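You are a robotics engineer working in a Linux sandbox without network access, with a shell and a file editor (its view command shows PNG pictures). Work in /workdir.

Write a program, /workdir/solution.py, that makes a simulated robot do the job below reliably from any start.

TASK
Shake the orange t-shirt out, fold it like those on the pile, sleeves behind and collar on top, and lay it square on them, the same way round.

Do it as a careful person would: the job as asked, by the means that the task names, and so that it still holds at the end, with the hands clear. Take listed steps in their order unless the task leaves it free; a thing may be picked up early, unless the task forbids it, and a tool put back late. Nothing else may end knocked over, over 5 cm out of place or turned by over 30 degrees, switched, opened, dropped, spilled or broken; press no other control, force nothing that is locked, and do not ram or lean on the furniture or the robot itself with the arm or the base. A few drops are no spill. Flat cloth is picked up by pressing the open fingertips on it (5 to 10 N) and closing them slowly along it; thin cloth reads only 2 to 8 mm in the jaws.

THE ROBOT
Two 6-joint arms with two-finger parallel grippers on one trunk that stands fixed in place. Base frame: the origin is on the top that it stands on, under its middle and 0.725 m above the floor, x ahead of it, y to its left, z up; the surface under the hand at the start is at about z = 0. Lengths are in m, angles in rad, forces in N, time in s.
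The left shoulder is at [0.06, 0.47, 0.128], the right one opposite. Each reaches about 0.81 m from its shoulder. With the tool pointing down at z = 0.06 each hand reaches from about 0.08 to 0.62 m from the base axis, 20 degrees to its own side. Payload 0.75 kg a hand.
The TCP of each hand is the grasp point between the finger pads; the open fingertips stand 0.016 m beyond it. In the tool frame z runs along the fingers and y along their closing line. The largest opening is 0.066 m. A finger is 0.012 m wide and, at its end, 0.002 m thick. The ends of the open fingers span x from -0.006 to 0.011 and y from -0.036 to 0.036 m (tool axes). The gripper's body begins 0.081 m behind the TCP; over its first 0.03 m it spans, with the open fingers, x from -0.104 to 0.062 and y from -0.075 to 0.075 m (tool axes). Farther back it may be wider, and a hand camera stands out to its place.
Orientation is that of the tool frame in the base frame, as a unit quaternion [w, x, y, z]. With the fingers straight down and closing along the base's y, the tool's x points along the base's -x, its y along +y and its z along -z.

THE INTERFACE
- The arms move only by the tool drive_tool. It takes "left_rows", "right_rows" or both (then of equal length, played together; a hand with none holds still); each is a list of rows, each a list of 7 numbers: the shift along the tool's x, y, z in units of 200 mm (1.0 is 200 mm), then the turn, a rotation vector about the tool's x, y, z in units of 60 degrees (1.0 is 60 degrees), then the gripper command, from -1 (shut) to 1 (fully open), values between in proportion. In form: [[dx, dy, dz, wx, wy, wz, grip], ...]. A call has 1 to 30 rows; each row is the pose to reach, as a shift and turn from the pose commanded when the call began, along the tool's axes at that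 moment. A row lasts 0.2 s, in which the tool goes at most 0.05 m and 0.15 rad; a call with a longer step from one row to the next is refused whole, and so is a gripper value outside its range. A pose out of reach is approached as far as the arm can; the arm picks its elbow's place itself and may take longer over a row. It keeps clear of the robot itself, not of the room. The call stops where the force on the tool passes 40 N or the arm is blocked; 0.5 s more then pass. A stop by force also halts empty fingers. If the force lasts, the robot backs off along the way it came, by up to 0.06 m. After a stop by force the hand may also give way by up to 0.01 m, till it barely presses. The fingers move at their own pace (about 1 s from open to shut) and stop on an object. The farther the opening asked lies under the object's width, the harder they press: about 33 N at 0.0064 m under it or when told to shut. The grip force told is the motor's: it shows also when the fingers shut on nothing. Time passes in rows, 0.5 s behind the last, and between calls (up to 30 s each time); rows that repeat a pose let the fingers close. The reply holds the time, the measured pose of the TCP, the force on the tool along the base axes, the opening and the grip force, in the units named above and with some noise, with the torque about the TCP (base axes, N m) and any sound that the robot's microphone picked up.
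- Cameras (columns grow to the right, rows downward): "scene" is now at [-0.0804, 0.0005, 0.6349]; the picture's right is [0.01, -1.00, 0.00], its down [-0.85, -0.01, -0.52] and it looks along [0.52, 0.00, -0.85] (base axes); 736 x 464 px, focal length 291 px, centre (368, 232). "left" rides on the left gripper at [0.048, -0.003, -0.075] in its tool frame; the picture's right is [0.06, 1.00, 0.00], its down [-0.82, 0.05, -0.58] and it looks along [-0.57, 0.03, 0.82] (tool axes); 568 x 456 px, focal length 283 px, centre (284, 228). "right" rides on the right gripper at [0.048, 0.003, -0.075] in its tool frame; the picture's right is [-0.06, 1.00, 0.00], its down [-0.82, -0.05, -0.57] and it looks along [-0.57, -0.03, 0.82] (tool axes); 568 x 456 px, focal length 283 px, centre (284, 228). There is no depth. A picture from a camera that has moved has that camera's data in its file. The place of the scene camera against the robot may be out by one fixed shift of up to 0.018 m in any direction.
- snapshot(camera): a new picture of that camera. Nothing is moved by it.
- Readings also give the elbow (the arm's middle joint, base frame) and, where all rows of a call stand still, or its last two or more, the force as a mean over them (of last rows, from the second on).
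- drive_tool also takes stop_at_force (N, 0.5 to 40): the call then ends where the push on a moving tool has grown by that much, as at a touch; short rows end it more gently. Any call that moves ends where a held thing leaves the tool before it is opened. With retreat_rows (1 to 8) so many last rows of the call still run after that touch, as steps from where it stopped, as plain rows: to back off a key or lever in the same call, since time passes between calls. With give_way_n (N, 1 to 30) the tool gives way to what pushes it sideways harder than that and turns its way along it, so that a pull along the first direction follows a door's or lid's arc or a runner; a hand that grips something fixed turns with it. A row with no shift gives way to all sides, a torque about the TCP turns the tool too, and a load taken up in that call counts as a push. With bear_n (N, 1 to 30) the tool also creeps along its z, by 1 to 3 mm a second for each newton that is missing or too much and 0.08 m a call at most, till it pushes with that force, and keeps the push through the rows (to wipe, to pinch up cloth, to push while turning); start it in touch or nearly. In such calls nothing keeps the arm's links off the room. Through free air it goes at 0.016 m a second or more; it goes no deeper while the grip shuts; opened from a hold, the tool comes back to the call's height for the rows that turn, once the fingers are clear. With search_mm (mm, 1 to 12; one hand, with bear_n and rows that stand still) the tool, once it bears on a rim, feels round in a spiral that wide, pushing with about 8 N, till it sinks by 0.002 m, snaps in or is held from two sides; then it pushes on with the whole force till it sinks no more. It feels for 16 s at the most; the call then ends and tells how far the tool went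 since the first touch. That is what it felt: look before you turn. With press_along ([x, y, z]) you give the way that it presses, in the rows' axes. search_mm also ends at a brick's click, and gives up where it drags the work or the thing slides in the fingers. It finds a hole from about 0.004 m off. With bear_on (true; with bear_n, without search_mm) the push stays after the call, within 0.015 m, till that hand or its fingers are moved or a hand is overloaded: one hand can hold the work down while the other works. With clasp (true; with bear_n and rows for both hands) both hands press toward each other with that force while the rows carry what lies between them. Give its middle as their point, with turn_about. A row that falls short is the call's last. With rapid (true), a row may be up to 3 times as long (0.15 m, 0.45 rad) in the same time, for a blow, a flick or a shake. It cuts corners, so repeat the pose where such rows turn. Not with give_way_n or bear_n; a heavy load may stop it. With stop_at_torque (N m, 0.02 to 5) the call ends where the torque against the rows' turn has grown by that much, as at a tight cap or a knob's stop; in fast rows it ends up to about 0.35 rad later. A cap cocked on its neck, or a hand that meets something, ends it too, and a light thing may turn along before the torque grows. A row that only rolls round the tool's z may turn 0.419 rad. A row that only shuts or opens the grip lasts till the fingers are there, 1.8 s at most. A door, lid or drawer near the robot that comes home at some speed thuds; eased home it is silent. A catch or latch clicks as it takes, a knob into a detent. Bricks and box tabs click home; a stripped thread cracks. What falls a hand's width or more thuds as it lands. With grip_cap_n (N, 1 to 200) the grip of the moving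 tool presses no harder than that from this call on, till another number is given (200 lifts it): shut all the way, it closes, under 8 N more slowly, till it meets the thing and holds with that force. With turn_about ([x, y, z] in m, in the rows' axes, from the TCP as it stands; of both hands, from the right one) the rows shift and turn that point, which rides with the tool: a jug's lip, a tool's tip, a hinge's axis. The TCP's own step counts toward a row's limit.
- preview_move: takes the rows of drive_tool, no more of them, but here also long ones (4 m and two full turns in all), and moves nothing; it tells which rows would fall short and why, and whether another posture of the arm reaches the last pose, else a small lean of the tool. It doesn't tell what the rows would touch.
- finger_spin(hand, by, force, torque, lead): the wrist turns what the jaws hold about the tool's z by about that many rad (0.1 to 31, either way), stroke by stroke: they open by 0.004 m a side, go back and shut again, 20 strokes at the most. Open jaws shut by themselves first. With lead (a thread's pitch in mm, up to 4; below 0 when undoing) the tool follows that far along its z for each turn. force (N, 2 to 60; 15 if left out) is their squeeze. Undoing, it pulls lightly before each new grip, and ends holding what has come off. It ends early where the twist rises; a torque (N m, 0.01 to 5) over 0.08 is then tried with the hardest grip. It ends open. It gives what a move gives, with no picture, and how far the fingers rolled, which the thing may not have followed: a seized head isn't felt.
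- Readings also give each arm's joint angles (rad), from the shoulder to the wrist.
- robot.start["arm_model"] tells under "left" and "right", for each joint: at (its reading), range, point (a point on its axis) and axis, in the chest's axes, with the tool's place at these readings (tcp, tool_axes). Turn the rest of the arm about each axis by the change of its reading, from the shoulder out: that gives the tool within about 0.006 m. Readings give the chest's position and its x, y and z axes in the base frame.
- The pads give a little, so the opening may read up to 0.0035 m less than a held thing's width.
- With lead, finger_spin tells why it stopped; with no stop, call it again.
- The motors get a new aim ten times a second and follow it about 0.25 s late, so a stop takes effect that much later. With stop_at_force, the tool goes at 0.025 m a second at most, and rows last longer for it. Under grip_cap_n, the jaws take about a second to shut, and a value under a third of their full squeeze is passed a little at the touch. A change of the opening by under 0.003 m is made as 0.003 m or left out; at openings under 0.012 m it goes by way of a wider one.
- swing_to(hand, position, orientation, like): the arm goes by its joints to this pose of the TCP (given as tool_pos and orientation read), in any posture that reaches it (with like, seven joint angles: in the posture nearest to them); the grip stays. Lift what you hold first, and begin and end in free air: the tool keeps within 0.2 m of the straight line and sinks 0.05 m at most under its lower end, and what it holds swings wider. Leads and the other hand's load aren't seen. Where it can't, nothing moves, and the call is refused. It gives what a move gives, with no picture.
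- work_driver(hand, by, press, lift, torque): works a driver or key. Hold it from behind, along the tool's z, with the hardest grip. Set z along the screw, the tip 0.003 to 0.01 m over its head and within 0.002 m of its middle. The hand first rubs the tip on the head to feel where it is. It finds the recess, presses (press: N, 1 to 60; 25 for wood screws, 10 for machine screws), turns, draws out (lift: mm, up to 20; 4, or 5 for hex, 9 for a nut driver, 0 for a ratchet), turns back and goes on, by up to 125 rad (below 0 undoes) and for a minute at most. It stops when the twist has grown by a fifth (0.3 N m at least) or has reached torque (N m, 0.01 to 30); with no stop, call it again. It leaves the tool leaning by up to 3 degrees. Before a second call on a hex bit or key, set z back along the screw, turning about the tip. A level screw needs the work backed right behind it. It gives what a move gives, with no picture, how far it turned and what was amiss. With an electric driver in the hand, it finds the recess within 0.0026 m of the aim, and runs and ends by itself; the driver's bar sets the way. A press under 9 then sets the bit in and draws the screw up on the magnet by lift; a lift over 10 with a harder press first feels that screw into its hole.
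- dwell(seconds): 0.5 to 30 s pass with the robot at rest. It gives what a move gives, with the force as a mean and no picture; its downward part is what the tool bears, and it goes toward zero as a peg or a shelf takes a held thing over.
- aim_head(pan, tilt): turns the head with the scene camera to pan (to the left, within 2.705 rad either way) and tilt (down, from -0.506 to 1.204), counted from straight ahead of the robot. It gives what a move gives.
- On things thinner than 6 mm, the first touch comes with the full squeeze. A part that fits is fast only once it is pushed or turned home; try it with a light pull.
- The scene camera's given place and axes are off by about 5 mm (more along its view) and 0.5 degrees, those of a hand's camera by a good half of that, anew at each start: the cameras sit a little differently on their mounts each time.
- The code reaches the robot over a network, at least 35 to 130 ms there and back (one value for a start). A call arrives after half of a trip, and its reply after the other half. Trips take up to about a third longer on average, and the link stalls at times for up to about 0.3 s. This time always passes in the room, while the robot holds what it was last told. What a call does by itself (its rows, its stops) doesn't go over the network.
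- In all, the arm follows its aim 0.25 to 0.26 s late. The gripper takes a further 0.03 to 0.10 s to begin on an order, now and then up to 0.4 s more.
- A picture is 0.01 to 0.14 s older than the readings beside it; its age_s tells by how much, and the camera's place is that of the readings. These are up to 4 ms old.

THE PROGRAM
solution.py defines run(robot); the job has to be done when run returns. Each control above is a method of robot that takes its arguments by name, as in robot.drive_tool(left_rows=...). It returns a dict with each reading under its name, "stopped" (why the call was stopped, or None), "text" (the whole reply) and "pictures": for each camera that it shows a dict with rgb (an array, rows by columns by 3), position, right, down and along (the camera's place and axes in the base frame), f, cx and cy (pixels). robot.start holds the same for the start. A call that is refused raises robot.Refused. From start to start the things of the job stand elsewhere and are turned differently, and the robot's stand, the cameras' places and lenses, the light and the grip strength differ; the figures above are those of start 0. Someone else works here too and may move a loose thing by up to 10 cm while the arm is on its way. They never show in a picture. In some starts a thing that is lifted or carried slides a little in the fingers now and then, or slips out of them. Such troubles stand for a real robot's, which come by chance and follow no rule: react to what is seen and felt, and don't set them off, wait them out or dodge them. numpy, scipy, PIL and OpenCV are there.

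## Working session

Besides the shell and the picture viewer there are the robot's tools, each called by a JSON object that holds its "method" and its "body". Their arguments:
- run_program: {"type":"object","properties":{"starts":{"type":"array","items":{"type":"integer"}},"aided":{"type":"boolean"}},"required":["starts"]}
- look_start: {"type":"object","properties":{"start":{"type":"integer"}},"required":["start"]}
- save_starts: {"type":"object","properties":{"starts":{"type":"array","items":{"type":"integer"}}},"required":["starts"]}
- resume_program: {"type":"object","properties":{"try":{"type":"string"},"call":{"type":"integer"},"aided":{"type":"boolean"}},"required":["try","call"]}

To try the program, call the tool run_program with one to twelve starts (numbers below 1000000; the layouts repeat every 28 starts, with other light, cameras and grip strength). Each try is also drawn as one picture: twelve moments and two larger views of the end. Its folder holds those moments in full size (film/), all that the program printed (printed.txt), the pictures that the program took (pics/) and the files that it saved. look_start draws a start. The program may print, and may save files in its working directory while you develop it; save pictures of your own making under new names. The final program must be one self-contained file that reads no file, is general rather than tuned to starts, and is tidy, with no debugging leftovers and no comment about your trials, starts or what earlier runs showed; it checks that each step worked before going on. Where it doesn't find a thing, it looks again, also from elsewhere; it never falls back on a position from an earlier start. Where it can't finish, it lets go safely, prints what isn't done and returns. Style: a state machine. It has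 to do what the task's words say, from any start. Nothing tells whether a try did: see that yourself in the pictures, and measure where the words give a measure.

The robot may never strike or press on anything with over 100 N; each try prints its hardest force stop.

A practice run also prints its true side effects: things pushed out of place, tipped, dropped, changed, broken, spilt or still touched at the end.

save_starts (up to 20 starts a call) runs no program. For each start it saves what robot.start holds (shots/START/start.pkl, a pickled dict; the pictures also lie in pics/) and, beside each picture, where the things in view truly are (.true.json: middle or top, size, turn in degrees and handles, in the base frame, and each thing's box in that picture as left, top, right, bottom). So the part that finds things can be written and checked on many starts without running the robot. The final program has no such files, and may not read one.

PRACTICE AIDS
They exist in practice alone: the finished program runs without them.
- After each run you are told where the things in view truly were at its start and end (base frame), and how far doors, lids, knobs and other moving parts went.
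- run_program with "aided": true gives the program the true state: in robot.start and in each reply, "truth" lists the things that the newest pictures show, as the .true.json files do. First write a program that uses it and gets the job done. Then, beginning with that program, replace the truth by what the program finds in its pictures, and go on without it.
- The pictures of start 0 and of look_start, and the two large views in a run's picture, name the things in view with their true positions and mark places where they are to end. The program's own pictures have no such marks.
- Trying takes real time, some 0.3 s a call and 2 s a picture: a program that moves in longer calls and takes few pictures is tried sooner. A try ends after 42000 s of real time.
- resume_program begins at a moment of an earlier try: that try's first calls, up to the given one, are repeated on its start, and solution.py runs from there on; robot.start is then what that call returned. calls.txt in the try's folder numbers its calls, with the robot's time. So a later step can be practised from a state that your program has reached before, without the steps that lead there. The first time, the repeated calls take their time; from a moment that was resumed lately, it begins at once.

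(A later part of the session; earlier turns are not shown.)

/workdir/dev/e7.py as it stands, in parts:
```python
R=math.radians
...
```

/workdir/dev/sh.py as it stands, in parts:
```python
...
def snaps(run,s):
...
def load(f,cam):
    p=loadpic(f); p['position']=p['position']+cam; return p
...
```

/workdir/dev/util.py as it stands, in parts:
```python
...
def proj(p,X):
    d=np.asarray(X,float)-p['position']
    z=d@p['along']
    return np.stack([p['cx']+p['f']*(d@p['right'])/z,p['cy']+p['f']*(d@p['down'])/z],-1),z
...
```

View /workdir/dev/o.png

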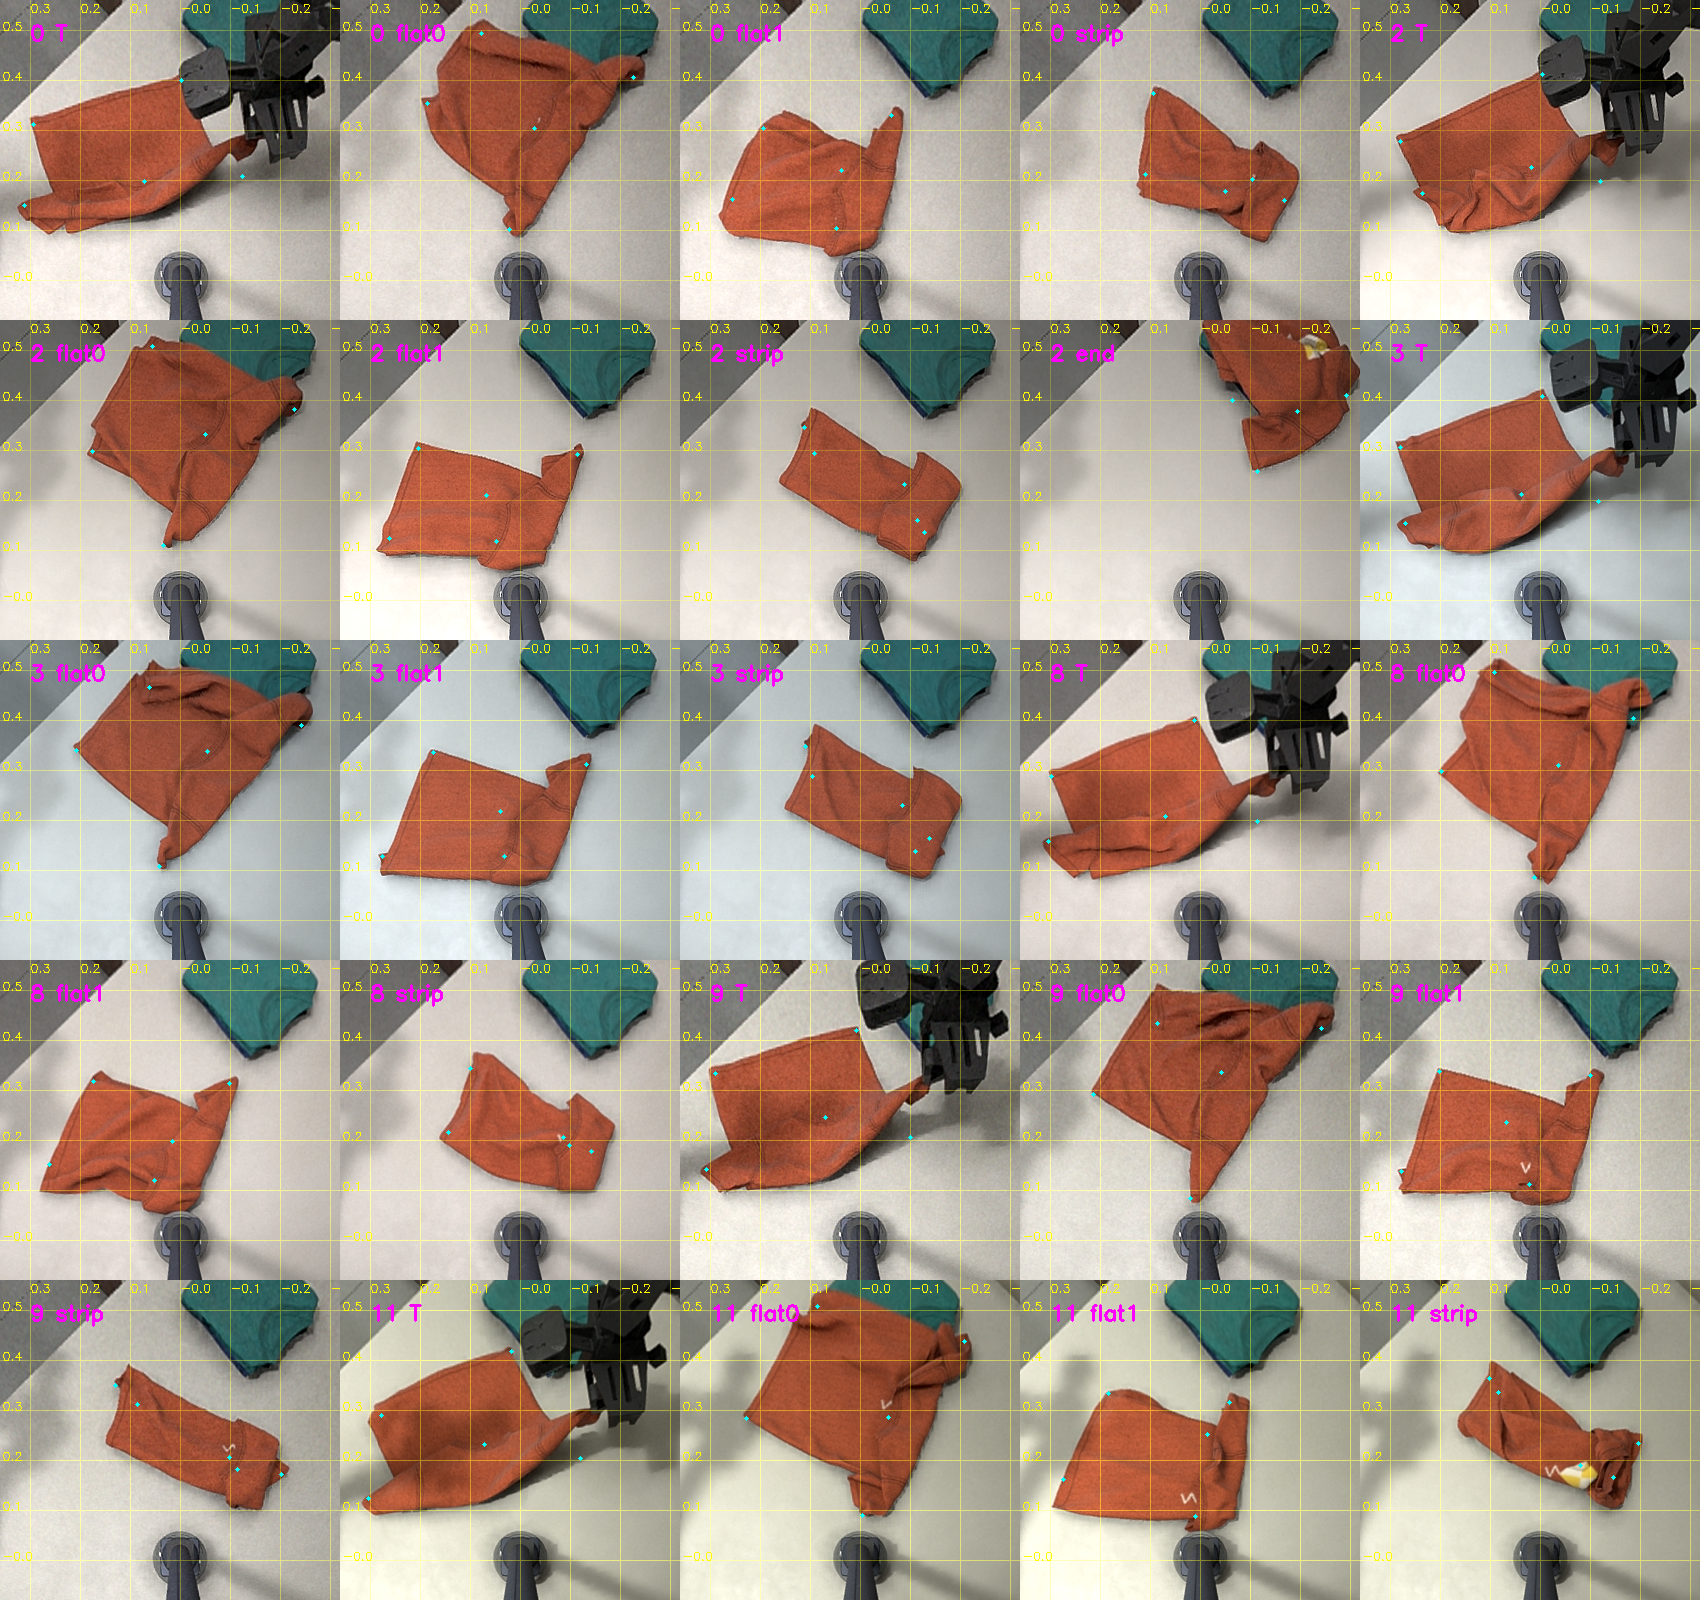

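```bash
cd /workdir/dev; COLS=4 python3 sh.py 013 hang2,hangT,hangS,hangG0,hangG1,turn,S,strip 3,9 raw
```

```text
(no output)
```

View /workdir/dev/o.png

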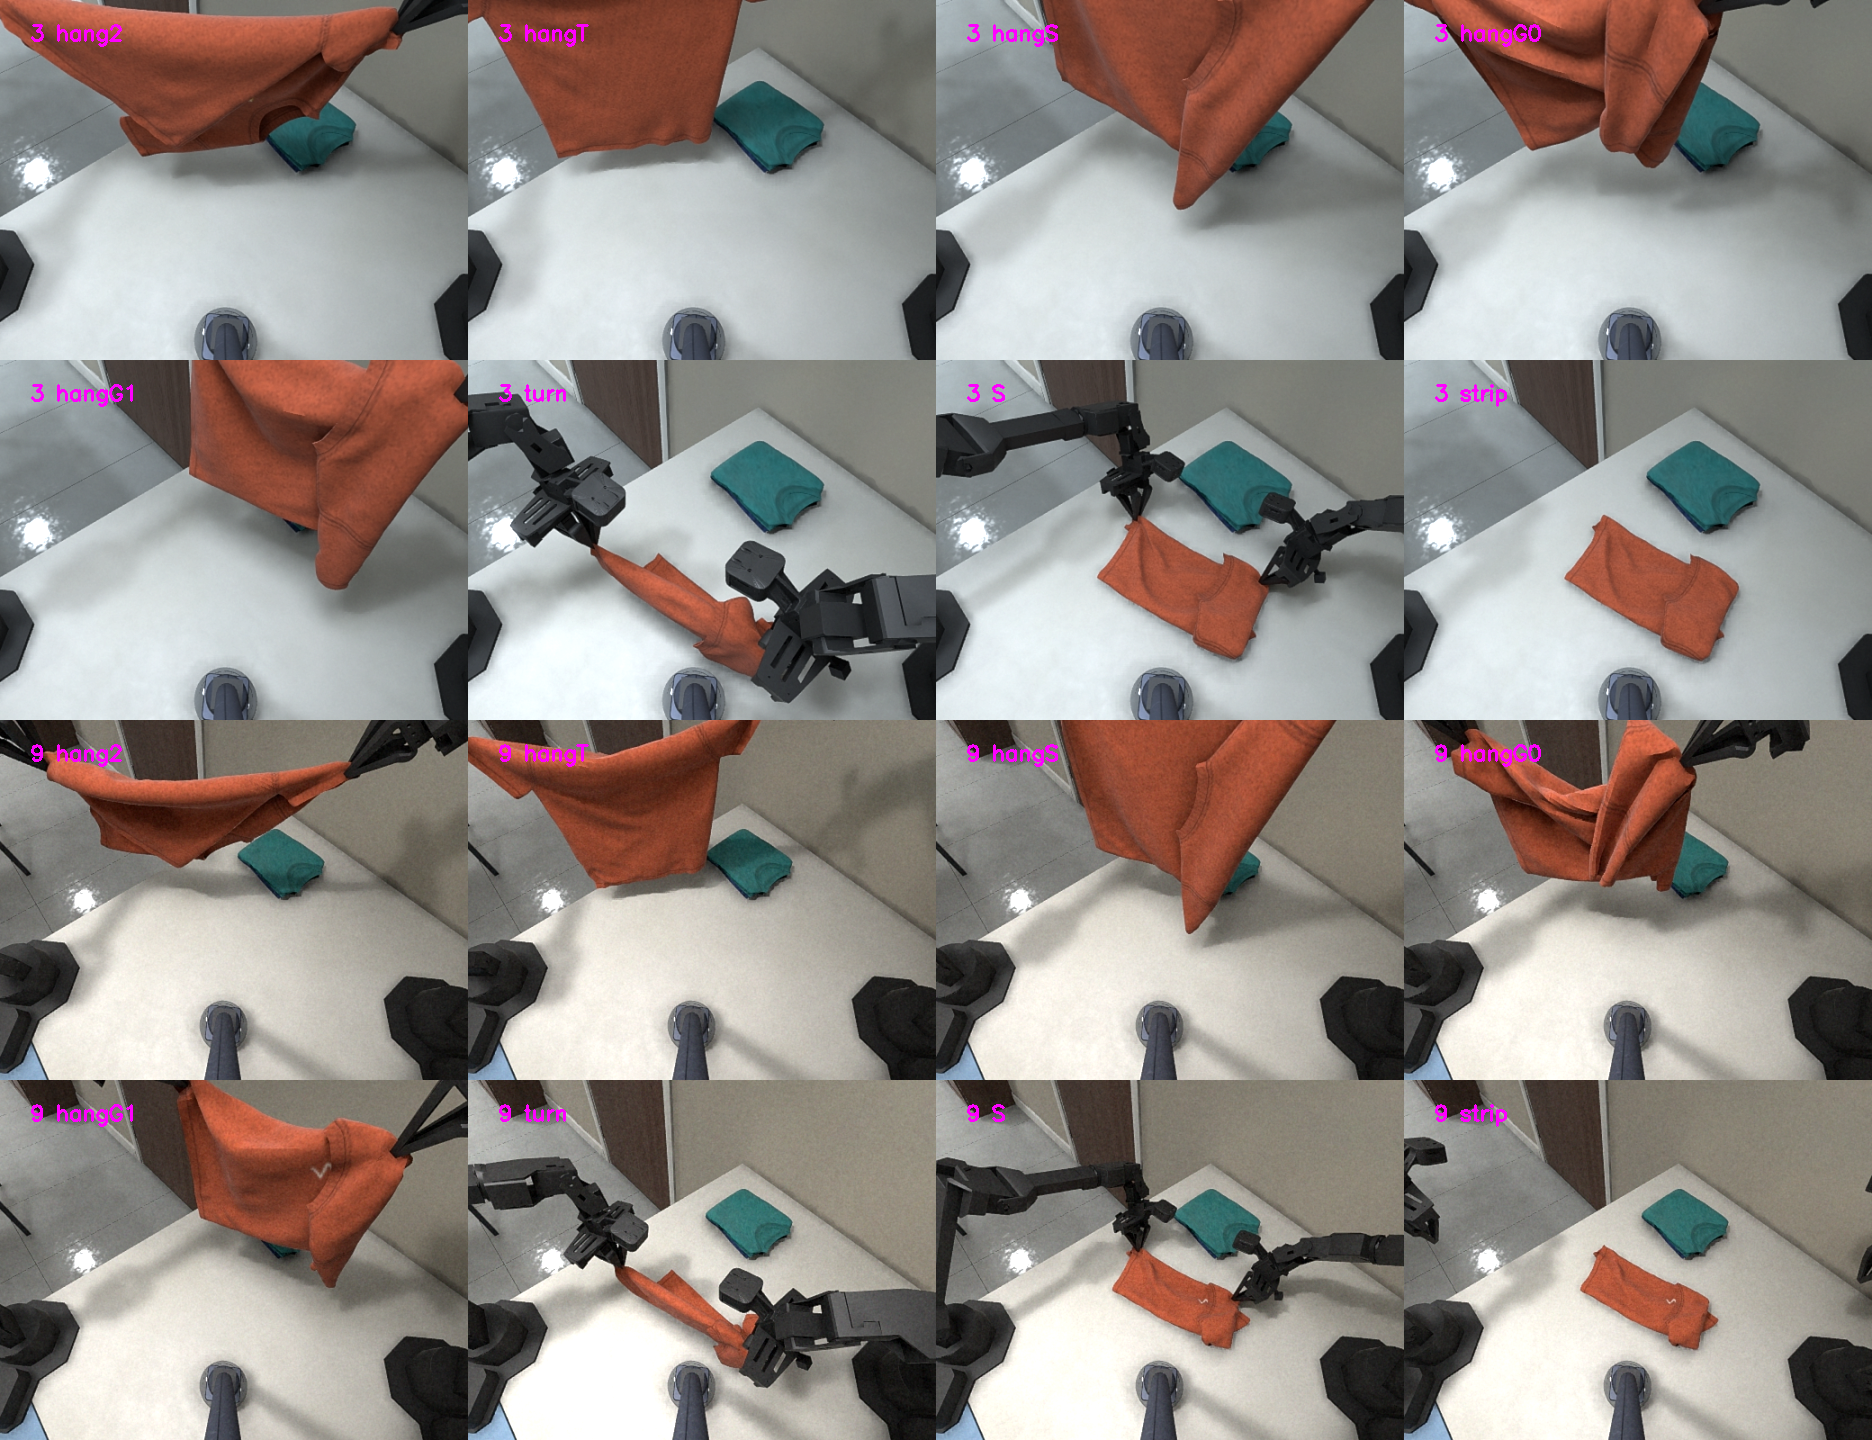

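```bash
cd /workdir/runs; for r in 006 007 008 009 010 011 012; do d=$(ls -d ${r}_start* | head -1); echo $r $(ls -d ${r}_start* | sed 's/.*start//' | tr '\n' ' ') : $(cat ${r}_start*/log.txt 2>/dev/null | grep ^LOOK | sort | uniq -c | awk '{printf "%s(%s) ",$3,$1}'); done; sed -n 45,168p /workdir/dev/e6.py
```

```text
006 0 1 10 11 2 3 4 5 6 7 8 9 :
007 0 1 2 3 :
008 0 1 10 11 2 3 4 5 6 7 8 9 :
009 0 1 10 11 2 3 4 5 6 7 8 9 : start(12)
010 0 1 10 11 2 3 4 5 6 7 8 9 : (48) H(11) T(11) far(1) flat(10) folding(9) hang2(11) hangS(10) hangT(11) near(8) start(12)
011 4 :
012 5 :
    def route(*poses): return {h:[q[h] for q in poses] for h in poses[0]}
    def pair(l,r,hl,hr,least=0.0): return dict(left=pose_for('left',l,hl,least=least),right=pose_for('right',r,hr,least=least))
    def away(*hs,opening=0.035,up=0.08):
        A.set_jaws(opening,*hs)
        A.move(speed=0.5,**{h:[A.pose[h].moved(up*UP),park(h)] for h in hs})
    rep=robot.aim_head(pan=0.1,tilt=1.08); A.reading.update(rep)
    v=look('start'); P=v.cloth_points(0.04); c=P.mean(0)
    P0=find_pile(v).frame
    A.move(speed=0.55,opening={'left':0.042},left=pose_for('left',at(c,0.13)),right=park('right'))
    A.move(left=pose_for('left',at(c,0.058))); A.set_jaws(0,'left'); log('HEAP',A.width('left'))
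    A.move(speed=0.45,left=[pose_for('left',at(c,0.22)),pose_for('left',[0.22,-0.04,0.42])])
    A.shake(['left'],-0.12*UP,2)
    t,L=lay('left',0.42,0)
    take({'right':(t,None)})
    A.set_jaws(0.04,'left')
    A.move(speed=0.45,left=[A.pose['left'].moved(0.1*UP),park('left')],right=[A.pose['right'].moved(0.1*UP),pose_for('right',[0.22,0.04,0.58])])
    A.shake(['right'],-0.12*UP,2)
    t,L=lay('right',0.58,0)
    take({'left':(t,None)})
    hl,hr=R(-90),R(90)
    A.move(speed=0.4,**pair([0.30,0.315,0.40],[0.30,-0.145,0.40],hl,hr,0.6))
    A.shake(HANDS,-0.12*UP,2)
    look('hang2')
    C=corners(); tl=int(np.argmin(np.linalg.norm(C-A.pose['left'].p,axis=1))); tr=int(np.argmin(np.linalg.norm(C-A.pose['right'].p,axis=1))); log('HELD',tl,tr)
    if tr!=3: raise Trouble('other hold')
    if tl!=2:
        A.move(speed=0.3,**route(pair([0.376,0.35,0.36],[0.44,-0.1,0.36],hl,hr,0.6),pair([0.157,0.29,0.13],[0.17,-0.13,0.13],hl,hr,0.4),pair([0.17,0.3,0.04],[0.14,-0.13,0.04],hl,hr,0.3)))
        away('left')
        look('H'); C=corners()
        take({'left':(C[2,:2]+[-0.008,-0.006],R(-75))})
        A.move(speed=0.4,**route({h:A.pose[h].moved(0.12*UP) for h in HANDS},pair([0.36,0.18,0.42],[0.36,-0.28,0.42],hl,hr,0.6)))
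        A.shake(HANDS,-0.10*UP,2)
        look('hangT')
    A.move(speed=0.3,**route(pair([0.42,0.18,0.36],[0.42,-0.28,0.36],hl,hr,0.5),pair([0.12,0.18,0.10],[0.12,-0.28,0.10],hl,hr,0.0)))
    A.set_jaws(0.04,'right')
    A.move(speed=0.5,right=pose_for('right',[0.2,-0.28,0.22]))
    look('T'); C=corners(); ka=int(np.argmax(C[:2,1]))
    take({'right':(C[ka,:2]+[-0.008,-0.008],None)})
    # side hold
    yaw=R(86); F=Frame(0.195*direction(yaw-math.pi/2)+0.245*direction(yaw),yaw)
    rho=R([5,12,19][sid%3]); d=direction(yaw-math.pi/2+rho)
    G=dict(left=F.xy(-0.238,-0.122),right=F.xy(-0.133,-0.415))
    hl=R(-35); hr=[R(-30),R(60)][sid//6]
    def rolled(h,drag,least=0.0):
        hs=dict(left=h,right=max(0,h-(G['right']-G['left'])@d))
        return pair(*[at(G[k]+d*(hs[k]+drag),hs[k]*0.97+0.028) for k in HANDS],hl,hr,least)
    A.move(speed=0.4,**route({h:A.pose[h].moved(0.12*UP) for h in HANDS},rolled(0.54,-0.22,0.5)))
    A.shake(HANDS,-0.10*UP,3)
    look('hangS')
    A.move(speed=0.3,**rolled(0.51,0.0,0.5))
    A.move(speed=0.24,**route(rolled(0.47,0.03,0.5),rolled(0.25,0.025,0.2),rolled(0.08,0.012),rolled(0,0)))
    look('flat'); C=corners(); N=robot.shirt()['neck']
    pat=[(0.14,-0.425),(0.245,-0.12),(0,-0.015)]
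    F=fit(pat,[C[1-ka],C[3],N])
    half=[0.094,0.084][sid//2%2]
    def fold(side):
        g={h:F.local(A.measured(h).p) for h in HANDS}; log('FOLD',g)
        rows=[]
        for ang in (40,75,110,145,180):
            q={}
            for h in HANDS:
                r=side*g[h][0]-half; k=math.sin(R(ang))
                t=side*(half+r*math.cos(R(ang))+0.004*ang/180)
                q[h]=pose_for(h,at(F.xy(t,g[h][1]),0.033+0.7*r*k),A.pose[h].heading)
            rows.append(q)
        A.move(speed=0.2,**route(*rows))
        look('folding')
        away(*HANDS,opening=0.03)
    fold(-1)
    look('near'); C=corners(); N=robot.shirt()['neck']
    F=fit(pat,[C[1-ka],C[3],N])
    take(dict(left=(F.xy(0.235,-0.125),F.yaw-math.pi),right=(F.xy(0.133,-0.41),F.yaw)),together=sid%2==0)
    fold(1)
    look('far'); robot.snapshot(camera='left')
    var=sid%4; inset=[0.03,0.025,0.03,0.04][var]; w=half-0.017
    P=Frame(P0.xy(0,-0.003),P0.yaw+R(1))
    if var in (1,3):
        approach({'right':(F.xy(0,-0.385),F.yaw)})
        q=A.pose['right']; sh=-0.125*direction(F.yaw)
        A.call({'right':[(q,0.04)]*4+[(q.moved(at(sh*i/7,0)),0.04) for i in range(1,8)]},bear_n=4)
        A.move(speed=0.5,right=[A.pose['right'].moved(0.08*UP),park('right')])
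        look('slid'); N2=robot.shirt()['neck']; F=Frame(F.origin+np.subtract(N2,N)[:2],F.yaw); log('SLID',np.subtract(N2,N))
    if var==2:
        goals=dict(left=(F.xy(w-0.005,-0.41),None),right=(F.xy(-w+0.005,-0.41),None))
        take(goals,least=0.42)
        rows=[]
        for s,z in ((-0.37,0.10),(-0.25,0.175),(-0.12,0.13),(-0.03,0.04)):
            rows.append(pair(at(F.xy(w-0.005,s),z),at(F.xy(-w+0.005,s),z),R(-80),R(135),0.42 if s<-0.2 else 0.15))
        A.move(**route(*rows))
        A.set_jaws(0.03,*HANDS)
        A.move(speed=0.4,**{h:A.pose[h].moved(0.08*UP) for h in HANDS})
        A.move(speed=0.5,left=park('left'),right=[pose_for('right',[0.22,0.0,0.16]),park('right')])
        look('half')
    if var in (0,2): hl,hr=F.yaw-math.pi,F.yaw-R(12)
    else: hl,hr=F.yaw-R(90),F.yaw-R(90)
    ql=F.xy(-w,-inset); qr=F.xy(w,-inset)
    if var in (0,2):
        take({'right':(qr,hr)}); take({'left':(ql,hl)},least=0.45)
    else:
        q=dict(left=Pose(at(ql,TIP+0.009),hr-math.pi,0.05*direction(hr)),right=pose_for('right',at(qr,TIP+0.009),hr))
        log('Q',q)
        A.move(speed=0.5,opening={h:0.04 for h in q},**{h:p.moved(0.06*UP) for h,p in q.items()})
        A.move(speed=0.2,**q)
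        for h in HANDS: A.pinch([h]); log('PINCH',h,A.width(h))
        hl,hr=q['left'].heading,q['right'].heading
    look('shoulders')
    turn=P.yaw-F.yaw
    def over(s,z,least=0.55): return pair(at(P.xy(-w,s),z),at(P.xy(w,s),z),max(hl+turn,R(-190)),hr+turn,least)
    def above(s,z,t=0.0): return pair(at(F.xy(t-w,s),z),at(F.xy(t+w,s),z),hl,hr,max(min(0.55,2*z),0.4*(var in (0,2))))
    top=0.042; end=-0.11+inset
    if var==2:
        A.move(**route(above(-0.05,0.10),above(-0.12,0.22,0.02),above(-0.16,0.28,0.06),over(0.12,0.27)))
        look('hangP')
        A.move(speed=0.16,**route(over(0.125,top+0.20),over(0.0,top+0.11),over(end,top+0.04)))
    else:
        Lh=0.43-inset
        A.move(**route(above(-0.04,0.10),above(-0.10,0.30,0.03),above(-0.17,0.49,0.07),over(-0.11,top+Lh+0.03)))
        look('hangP')
        A.move(speed=0.16,**route(over(-0.095,top+Lh),over(0.02,top+Lh-0.10),over(0.105,top+Lh-0.195)))
        look('laid')
        A.move(speed=0.16,**route(over(0.05,top+0.175),over(-0.03,top+0.11),over(end,top+0.04)))
    look('placed')
    away(*HANDS,opening=0.03)
    look('end')
```

```bash
cd /workdir/dev; sed -n 30,110p e5.py | cut -c1-200; ls ../runs/009_start0/pics | head -30; COLS=5 RES=0.002 python3 sh.py 010 T,flat 0,1,2,3,4,5,6,7,8,9
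```

```text
    A.move(left=pose_for('left',at(c,0.056))); A.set_jaws(0,'left'); log('HEAP',A.width('left'))
    A.move(speed=0.45,left=[pose_for('left',at(c,0.22)),pose_for('left',[0.22,-0.04,0.42])])
    A.shake(['left'],-0.12*UP,2)
    t,L=lay('left',0.42)
    take('right',t)
    A.set_jaws(0.05,'left')
    A.move(speed=0.45,left=[A.pose['left'].moved(0.1*UP),park('left')],right=[A.pose['right'].moved(0.1*UP),pose_for('right',[0.22,0.04,0.58])])
    A.shake(['right'],-0.12*UP,2)
    t,L=lay('right',0.58)
    take('left',t)
    def both(l,r,z,least=0.0): 
        hd=bearing(np.subtract(r,l))
        return dict(left=pose_for('left',at(l,z),hd,least=least),right=pose_for('right',at(r,z),hd,least=least))
    def route(*poses): return {h:[q[h] for q in poses] for h in HANDS}
    w=0.225
    A.move(speed=0.4,**both([0.26,0.08+w],[0.26,0.08-w],0.40,0.6))
    look()
    if sid%3==0:
        rows={h:[(A.pose[h].moved([0,SIDE[h]*0.004*i,0]),0.0) for i in range(1,13)] for h in HANDS}
        A.call(rows,stop_at_force=4)
    else:
        for i in range(sid%3+1):
            A.move(**{h:A.pose[h].moved([0,SIDE[h]*0.01,0]) for h in HANDS})
    D=np.linalg.norm(A.pose['left'].p-A.pose['right'].p); log('DIAG',D)
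    look()
    A.shake(HANDS,-0.12*UP,2)
    look()
    e=direction(math.radians(98)); a=np.array([0.44,-0.1]); a2=np.array([0.17,-0.13])
    A.move(**route(both(a+e*D,a,0.36,0.6),both(a2+e*D+[0.05,-0.03],a2,0.13,0.4),both([0.17,0.3],[0.14,-0.13],0.04,0.3)))
    look()
    A.set_jaws(0.05,'left')
    A.move(speed=0.45,left=[A.pose['left'].moved(0.1*UP),park('left')])
    v=look()
    t=tip(v,np.zeros(2),direction(0.1))
    T=robot.shirt(); C=np.array(T['own_corners']); ka=int(np.argmin(np.linalg.norm(C-A.pose['right'].p,axis=1)))
    log('APEX',t,'held',ka,C)
    if ka>1: return
    kc=2+int(np.argmax(np.linalg.norm(C[2:,:2]-[0.17,0.3],axis=1)))
    log('APEXERR',np.linalg.norm(t-C[kc,:2]))
    take('left',t,heading=-math.pi/2+0.3)
    span=0.33
    A.move(speed=0.3,**route({h:A.pose[h].moved(0.1*UP) for h in HANDS},dict(left=pose_for('left',[0.28,0.17,0.52],-math.pi/2),right=pose_for('right',[0.28,0.17-span,0.45],math.pi/2,least=0.6))))
    look()
    A.shake(HANDS,-0.12*UP,3)
    look()
    ax=direction(math.radians(70)); n=direction(math.radians(-20)); cen=np.array([0.22,0.0])
    def side(off,zl,zr,out=0.0): return dict(left=pose_for('left',at(cen+ax*0.15+n*(off-out),zl),-1.92,least=0.3),right=pose_for('right',at(cen+ax*(0.15-span)+n*off,zr),1.22,least=0.3))
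    A.move(**route(side(0.22,0.46,0.38),side(0.0,0.24,0.17,0.0),side(-0.12,0.03,0.03,0.08)))
    look()
    A.set_jaws(0.04,*HANDS)
    A.move(speed=0.45,**route({h:A.pose[h].moved(0.1*UP) for h in HANDS},{h:park(h) for h in HANDS}))
    look(); robot.snapshot(camera='left')
000_left.json
000_left.png
000_right.json
000_right.png
000_scene.json
000_scene.png
002_scene.json
002_scene.png
```

View /workdir/dev/o.png

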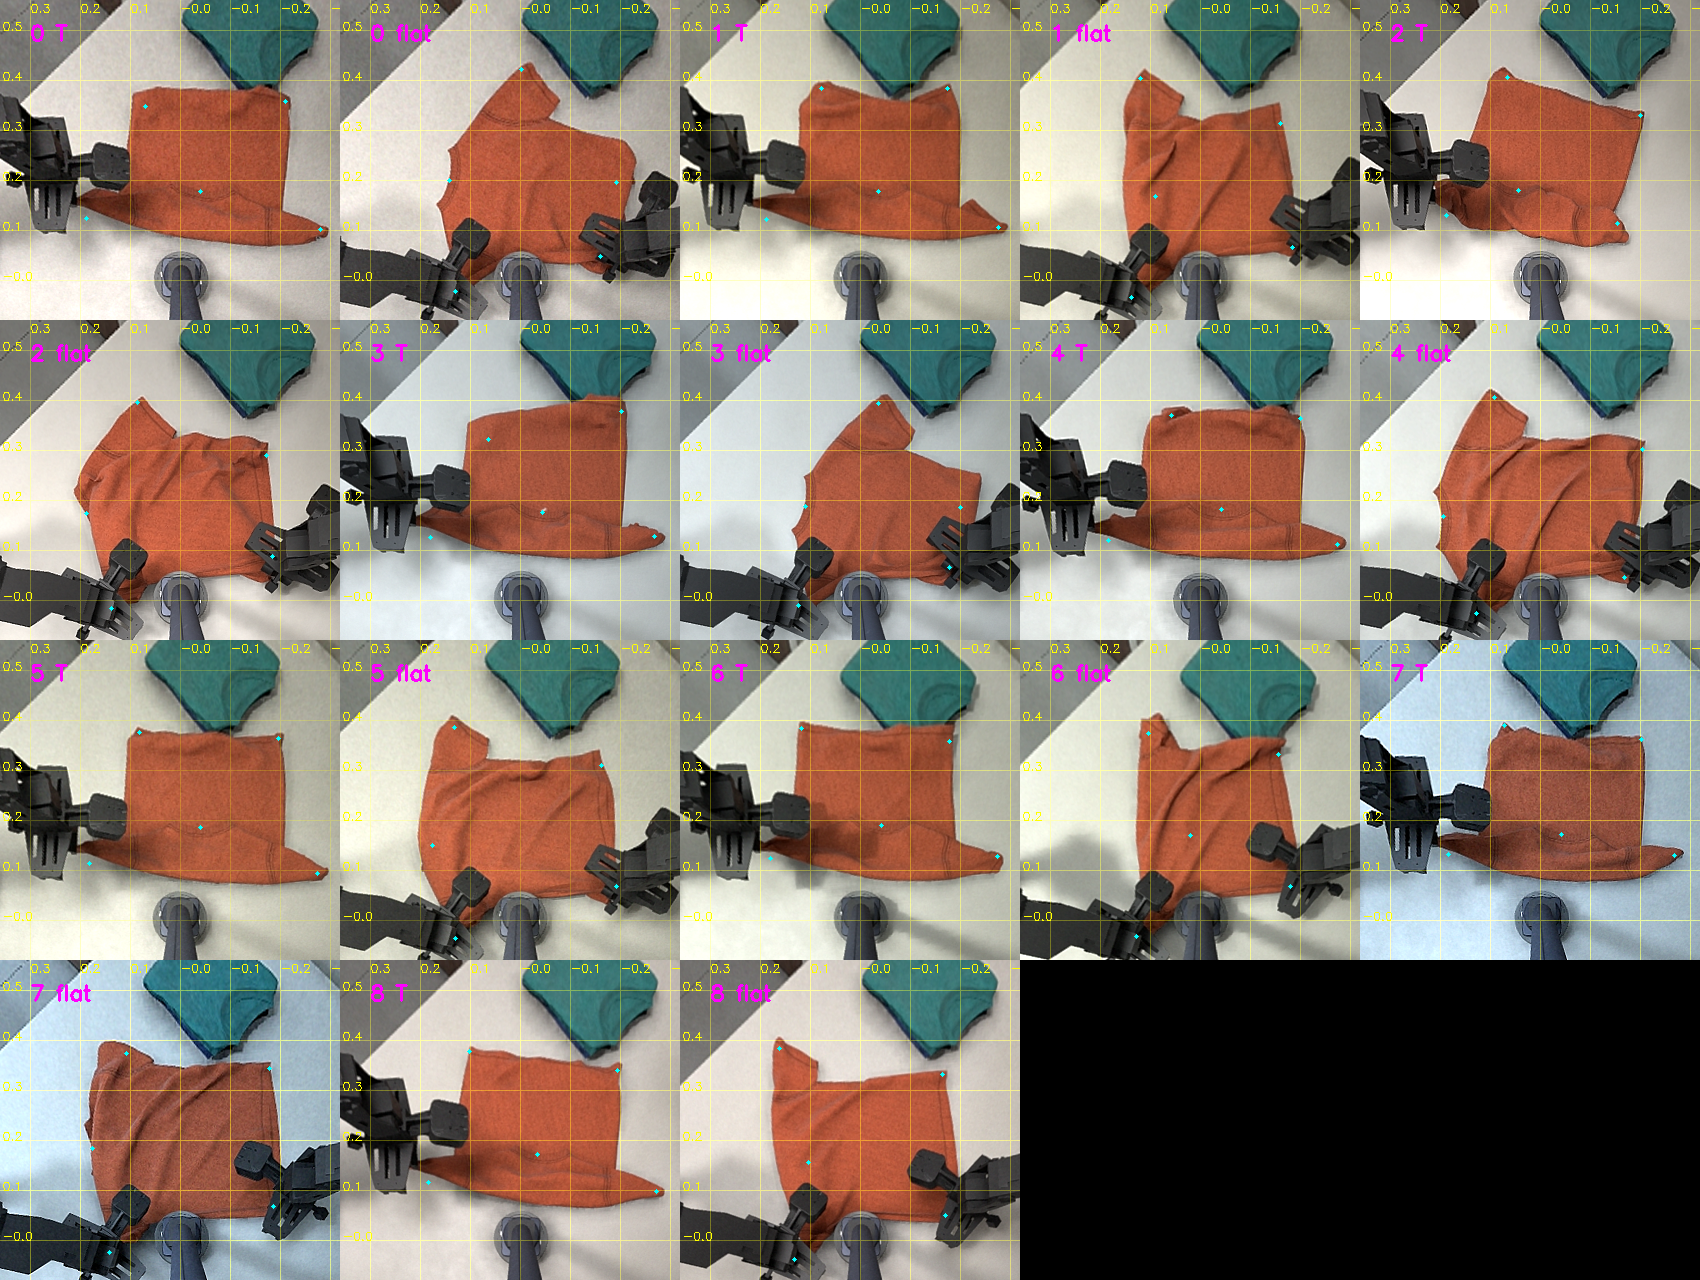

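```bash
cd /workdir/dev; COLS=6 RES=0.0022 BOX="(-0.05,0.58),(-0.3,0.38)" python3 sh.py 013 H; cp o.png o1.png;  COLS=6 RES=0.0022 BOX="(-0.05,0.58),(-0.3,0.38)" python3 sh.py 010 H; python3 -c "
import cv2,numpy as np
a,b=cv2.imread('o1.png'),cv2.imread('o.png'); cv2.imwrite('o.png',np.vstack([a,b]))"
```

```text
(no output)
```

View /workdir/dev/o.png

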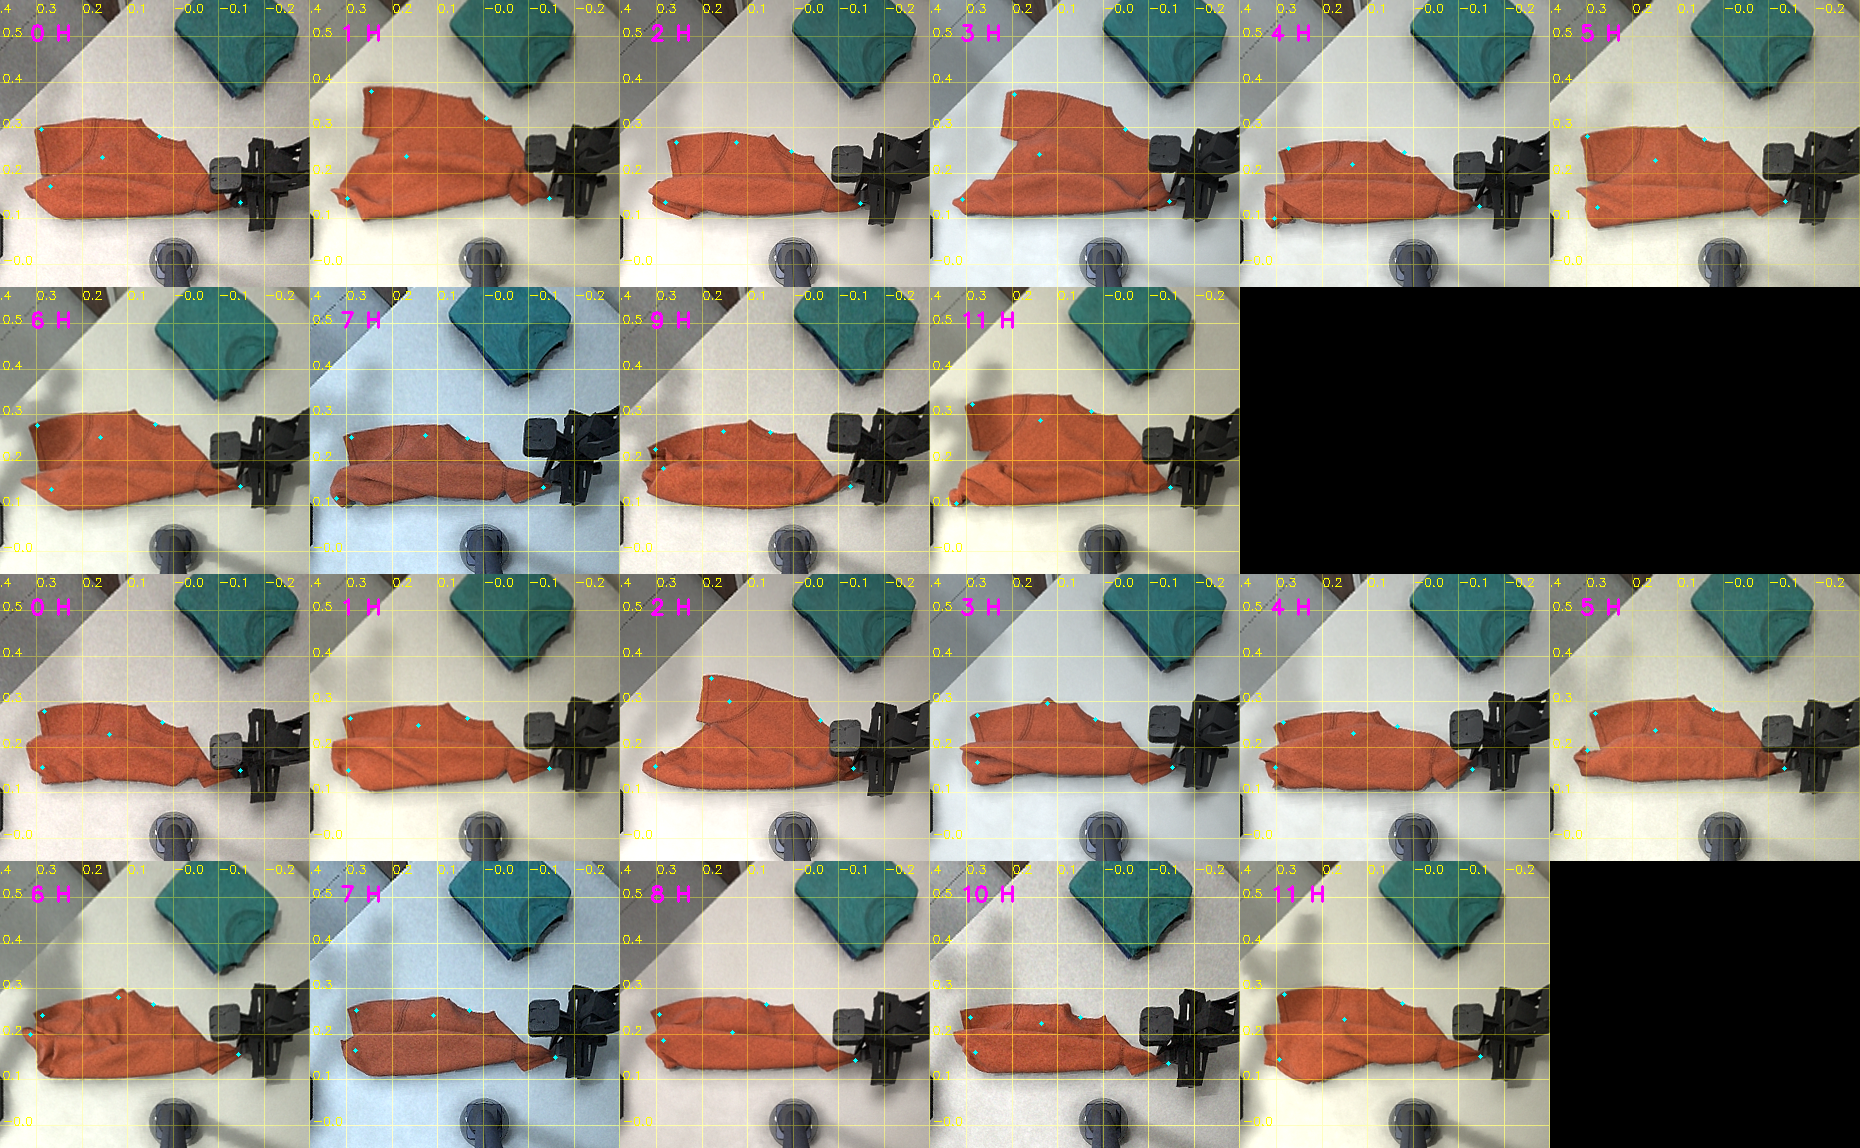

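```bash
cd /workdir/dev; cat fake.py; cat dry.py; cat util.py; wc kin.py; tail -n 3 ids.py | cut -c1-200
```

```text
"""Dry-run robot: checks row limits, reach, joint limits and clearances."""
import numpy as np, pickle, math
from scipy.spatial.transform import Rotation as Rot
from kin import ik, SH
class Refused(Exception): pass
def spheres(h,p,R):
    M=R.as_matrix(); out=[]
    for loc,r in [((0,0,0),.015),((0,0,-.04),.03),((0,.045,-.095),.032),((0,-.045,-.095),.032),((-.08,0,-.1),.028),((.045,0,-.085),.022),((0,0,-.14),.04),((0,0,-.2),.04)]:
        out.append((p+M@np.array(loc),r))
    w=p-0.2*M[:,2]; d=w-SH[h]; rr=np.hypot(d[0],d[1]); D=min(np.linalg.norm(d),.605)
    up=np.arctan2(d[2],rr)+np.arccos((.306**2+D*D-.09)/(2*.306*D)); e=SH[h]+.306*np.array([np.cos(up)*d[0]/rr,np.cos(up)*d[1]/rr,np.sin(up)])
    for t in np.linspace(0,1,7): out.append((e+t*(w-e),.04))
    return np.array([o[0] for o in out]),np.array([o[1] for o in out])
class Fake:
    Refused=Refused
    def __init__(s,sid=0,pics=None):
        s.start=pickle.load(open(f'/workdir/shots/{sid}/start.pkl','rb')); s.pics=pics; s.st=dict(s.start); s.clock=0; s.wall=.62; s.n=0
        s.p={h:np.array(s.start[h+'_tool_pos']) for h in SH}
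        s.R={h:Rot.from_quat(np.roll(s.start[h+'_orientation'],-1)) for h in SH}
    def rep(s):
        s.n+=1
        for h in SH:
            s.st[h+'_tool_pos']=s.p[h].tolist(); s.st[h+'_orientation']=np.roll(s.R[h].as_quat(),1).tolist()
            s.st[h+'_force']=[0,0,0]; s.st[h+'_moment']=[0,0,0]
        s.st['clock']=round(s.clock,1); s.st['stopped']=None
        return dict(s.st)
    def aim_head(s,**k): s.clock+=1; return s.rep()
    def dwell(s,seconds): s.clock+=seconds; return s.rep()
    def snapshot(s,camera):
        r=s.rep()
        if s.pics: r['pictures']={camera:s.pics(camera)}
        return r
    def drive_tool(s,**k):
        hs=[h for h in SH if h+'_rows' in k]; n=len(k[hs[0]+'_rows']); assert n<=30
        p0=dict(s.p); R0=dict(s.R); m=3 if k.get('rapid') else 1; worst={}
        def note(key,val,lim):
            if val<lim: worst[key]=min(worst.get(key,9),round(float(val),3))
        for i in range(n):
            for h in hs:
                r=np.array(k[h+'_rows'][i]); p=p0[h]+R0[h].apply(r[:3]*.2); R=R0[h]*Rot.from_rotvec(r[3:6]*np.pi/3)
                if np.linalg.norm(p-s.p[h])>.05*m+1e-9 or (R*s.R[h].inv()).magnitude()>.15*m+1e-9: raise Refused(f'row {i} {h}')
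                s.p[h]=p; s.R[h]=R; s.st[h+'_width']=max(0.003,(r[6]+1)*.033)
                q=ik(h,p,R); note(h+' reach',.606-q['d'],.012)
                if 'q' in q:
                    note(h+' pitch',q['q'][4],.25); note(h+' pitchmax',2.19-q['q'][4],.05); note(h+' roll',3.0-abs(q['q'][5]),.2); note(h+' elbow',3.1-q['q'][2],.1)
            S={h:spheres(h,s.p[h],s.R[h]) for h in SH}
            note('hands',(np.linalg.norm(S['left'][0][:,None]-S['right'][0][None],axis=2)-S['left'][1][:,None]-S['right'][1][None]).min(),.025)
            for h in hs:
                c,r=S[h]
                note(h+' post',(np.hypot(c[:,0]+.08*np.clip(c[:,2]-.0,0,1)/.63*0.5,c[:,1])-r-.025).min(),.025)
                note(h+' wall',(s.wall-(c[:,0]-c[:,1])/2**.5-r).min(),.02)
                note(h+' table',(c[2:,2]-r[2:]).min(),.015)
                b=np.linalg.norm(c[:8]-(SH[h]*[1,1,.4]),axis=1)-r[:8]-.1; note(h+' base',b.min(),.02)
        s.clock+=.2*n+.6
        if 'bear_n' in k:
            for h in hs: s.p[h]=s.p[h]-[0,0,.011]
        if worst: print('  call',s.n+1,worst,{h:np.round(s.p[h],2).tolist() for h in hs})
        return s.rep()
import os; os.chdir('/tmp')
import sys; sys.path.insert(0,'/workdir/dev')
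from fake import *
exec(open('/workdir/solution.py').read())
def poly(pts):
    m=np.zeros(map_points(0).shape[:2],np.uint8); c=(np.array(pts)-(MAP_X[0],MAP_Y[0]))/MAP_STEP
    cv2.fillPoly(m,[c[:,::-1].round().astype(np.int32)],1); return m
half=[NECK,(0.035,-0.011),COLLAR,SEAM,CUFF,CUFF_END,ARMPIT,HEM]; full=np.array(half+mirrored(half))
strip=[NECK,(0.035,-0.011),COLLAR,(0.09,-0.016),(0.09,-0.424)]; strip=np.array(strip+mirrored(strip))
def box(x,y,r=0.012): return poly([(x-r,y-r),(x+r,y-r),(x+r,y+r),(x-r,y+r)])
for sid in map(int,sys.argv[1:]):
    print('=====',sid)
    Ls=iter([0.39,0.55]*5); View.hanging_length=lambda s,p: next(Ls)
    anon=iter([box(.2,.1),box(.2,-.02)]*5)
    d,e=direction(R(-20)),direction(R(70)); d2,e2=direction(R(-28)),direction(R(62))
    M=dict(start=box(.15,.13),H=box(.28,.28),T=box(.35,.02),flat0=poly(Frame(0.37*d-0.14*e,R(250)).xy(full)),flat1=poly(Frame(np.array([0.14,-0.11]),R(265)).xy(full)),strip=poly(Frame(0.213*d2-0.12*e2,R(242)).xy(strip)))
    f=Fake(sid); pic=__import__('util').loadpic(f'/workdir/runs/009_start{sid}/pics/002_scene.png'); f.pics=lambda c: pic
    cur=[None]; _log=log
    View.cloth_mask=lambda s,z=0: M[cur[0]] if cur[0] else next(anon)
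    def log(*a):
        if a[0]=='LOOK': cur[0]=a[1]; a[1] and print('      ',a[1],round(f.clock))
        if a[0] in('FLAT','STRIP','TROUBLE') and os.environ.get('V'): print(*a)
    Spy.shirt=lambda s: dict(own_corners=[[.26,.1,.17],[.28,.28,.32],[.3,.25,.14],[.27,-.14,.37]],neck=0,lies_open=0)
    f.wall=find_pile(View(pic)).frame.origin@[.707,-.707]+.188; run(f); log=_log
import pickle, json, cv2, numpy as np
def loadpic(path):
    im=cv2.cvtColor(cv2.imread(path),cv2.COLOR_BGR2RGB)
    j=json.load(open(path[:-4]+'.json'))
    p={k:(np.array(v) if isinstance(v,list) else v) for k,v in j.items()}
    p['rgb']=im
    return p
def proj(p,X):
    d=np.asarray(X,float)-p['position']
    z=d@p['along']
    return np.stack([p['cx']+p['f']*(d@p['right'])/z,p['cy']+p['f']*(d@p['down'])/z],-1),z
def unproj(p,uv,z=0):
    uv=np.asarray(uv,float)
    r=((uv[...,0:1]-p['cx'])*p['right']+(uv[...,1:2]-p['cy'])*p['down'])/p['f']+p['along']
    return p['position']+r*((z-p['position'][2])/r[...,2:3])
def top(p,z=0,x=(-0.3,0.8),y=(-0.7,0.7),res=0.002,grid=True):
    xs=np.arange(x[1],x[0],-res); ys=np.arange(y[1],y[0],-res)
    X=np.stack(np.broadcast_arrays(xs[:,None],ys[None,:],z),-1)
    uv,d=proj(p,X); uv[d<=0]=-10
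    im=cv2.remap(p['rgb'],uv[...,0].astype('f4')-.5,uv[...,1].astype('f4')-.5,cv2.INTER_CUBIC)
    im=cv2.cvtColor(im,cv2.COLOR_RGB2BGR)
    if grid:
        o=im.copy()
        for g in np.arange(-1,1.01,0.1):
            r=int(round((x[1]-g)/res)); c=int(round((y[1]-g)/res))
            cv2.line(o,(0,r),(im.shape[1],r),(0,255,255),1); cv2.line(o,(c,0),(c,im.shape[0]),(0,255,255),1)
        im=cv2.addWeighted(im,.8,o,.2,0)
        for g in np.arange(-1,1.01,0.1):
            r=int(round((x[1]-g)/res)); c=int(round((y[1]-g)/res))
            cv2.putText(im,f'{g:.1f}',(2,r),0,.4,(0,255,255),1); cv2.putText(im,f'{g:.1f}',(c,12),0,.4,(0,255,255),1)
    return im
  24   69 1535 kin.py
def start_id(robot):
    v=np.array(list(robot.start['left_tool_pos'][:2])+list(robot.start['right_tool_pos'][:2]))
    return min(IDS,key=lambda k:np.abs(v-IDS[k]).sum())
```

```bash
cd /workdir/dev; cat > carve.py <<'E'
from sh import *
from scipy.spatial.transform import Rotation as Rot
g=np.arange(-0.2,0.2,0.005); gz=np.arange(-0.28,0.03,0.005)
V=np.stack(np.meshgrid(g,g,gz,indexing='ij'),-1).reshape(-1,3); n=np.zeros(len(V)); dark=np.zeros(len(V)); cnt=0
for run in ('010','013'):
  for s in range(12):
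    L,cam=snaps(run,s); rec=pickle.load(open(f'/workdir/runs/{run}_start{s}/rec.pkl','rb')); st={}; k=0
    for r in rec:
        st.update(r[3])
        if r[0]=='snapshot' and r[1]['camera']=='scene':
            t,f,_=L[k]; k+=1
            if t not in('turn','S','T','H','flat','folding','placed','ready','hangP'): continue
            p=load(f,cam); im=p['rgb'].astype(int); D=(im.max(2)<0.62*np.percentile(im.mean(2),80))&(im.max(2)-im.min(2)<28)|(im[...,0]>1.5*im[...,1])&False
            D=cv2.dilate(D.astype('u1'),np.ones((5,5),'u1'))
            for h in('left','right'):
                P=np.array(st[h+'_tool_pos']); R=Rot.from_quat(np.roll(st[h+'_orientation'],-1))
                if abs(P[1])>0.33: continue
                uv,z=proj(p,P+R.apply(V)); ok=(z>0.05)&(uv[:,0]>0)&(uv[:,0]<735)&(uv[:,1]>0)&(uv[:,1]<463)
                n[ok]+=1; dark[ok]+=D[uv[ok,1].astype(int),uv[ok,0].astype(int)]; cnt+=1
F=(dark/np.maximum(n,1)).reshape(len(g),len(g),len(gz)); print(cnt)
O=F>0.86
for k in range(len(gz)-1,-1,-3):
    i,j=np.nonzero(O[:,:,k])
    if len(i): print(f'z {gz[k]:.3f} x {g[i].min():.3f} {g[i].max():.3f} y {g[j].min():.3f} {g[j].max():.3f}')
im=np.hstack([F.max(1).T,F.max(0).T]); im=np.clip((im-.6)/.4,0,1)*255
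cv2.imwrite('o.png',cv2.resize(im.astype('u1'),None,fx=6,fy=6,interpolation=0))
E
python3 carve.py
```

```text
135
z 0.015 x 0.005 0.030 y -0.015 0.010
z 0.000 x -0.005 0.045 y -0.030 0.040
z -0.015 x -0.015 0.055 y -0.040 0.040
z -0.030 x -0.020 0.060 y -0.050 0.045
z -0.045 x -0.025 0.060 y -0.060 0.060
z -0.060 x -0.035 0.060 y -0.065 0.070
z -0.075 x -0.035 0.065 y -0.075 0.070
z -0.090 x -0.095 0.065 y -0.075 0.075
z -0.105 x -0.105 0.055 y -0.075 0.075
z -0.120 x -0.110 0.040 y -0.070 0.075
z -0.135 x -0.110 0.035 y -0.060 0.060
z -0.150 x -0.100 0.025 y -0.050 0.060
z -0.165 x -0.040 0.025 y -0.040 0.060
z -0.180 x -0.035 0.045 y -0.040 0.035
z -0.195 x -0.030 0.045 y -0.035 0.035
z -0.210 x -0.025 0.065 y -0.035 0.040
z -0.225 x -0.020 0.170 y -0.030 0.105
z -0.240 x -0.015 0.055 y -0.020 0.035
z -0.255 x 0.000 0.060 y 0.015 0.045
```

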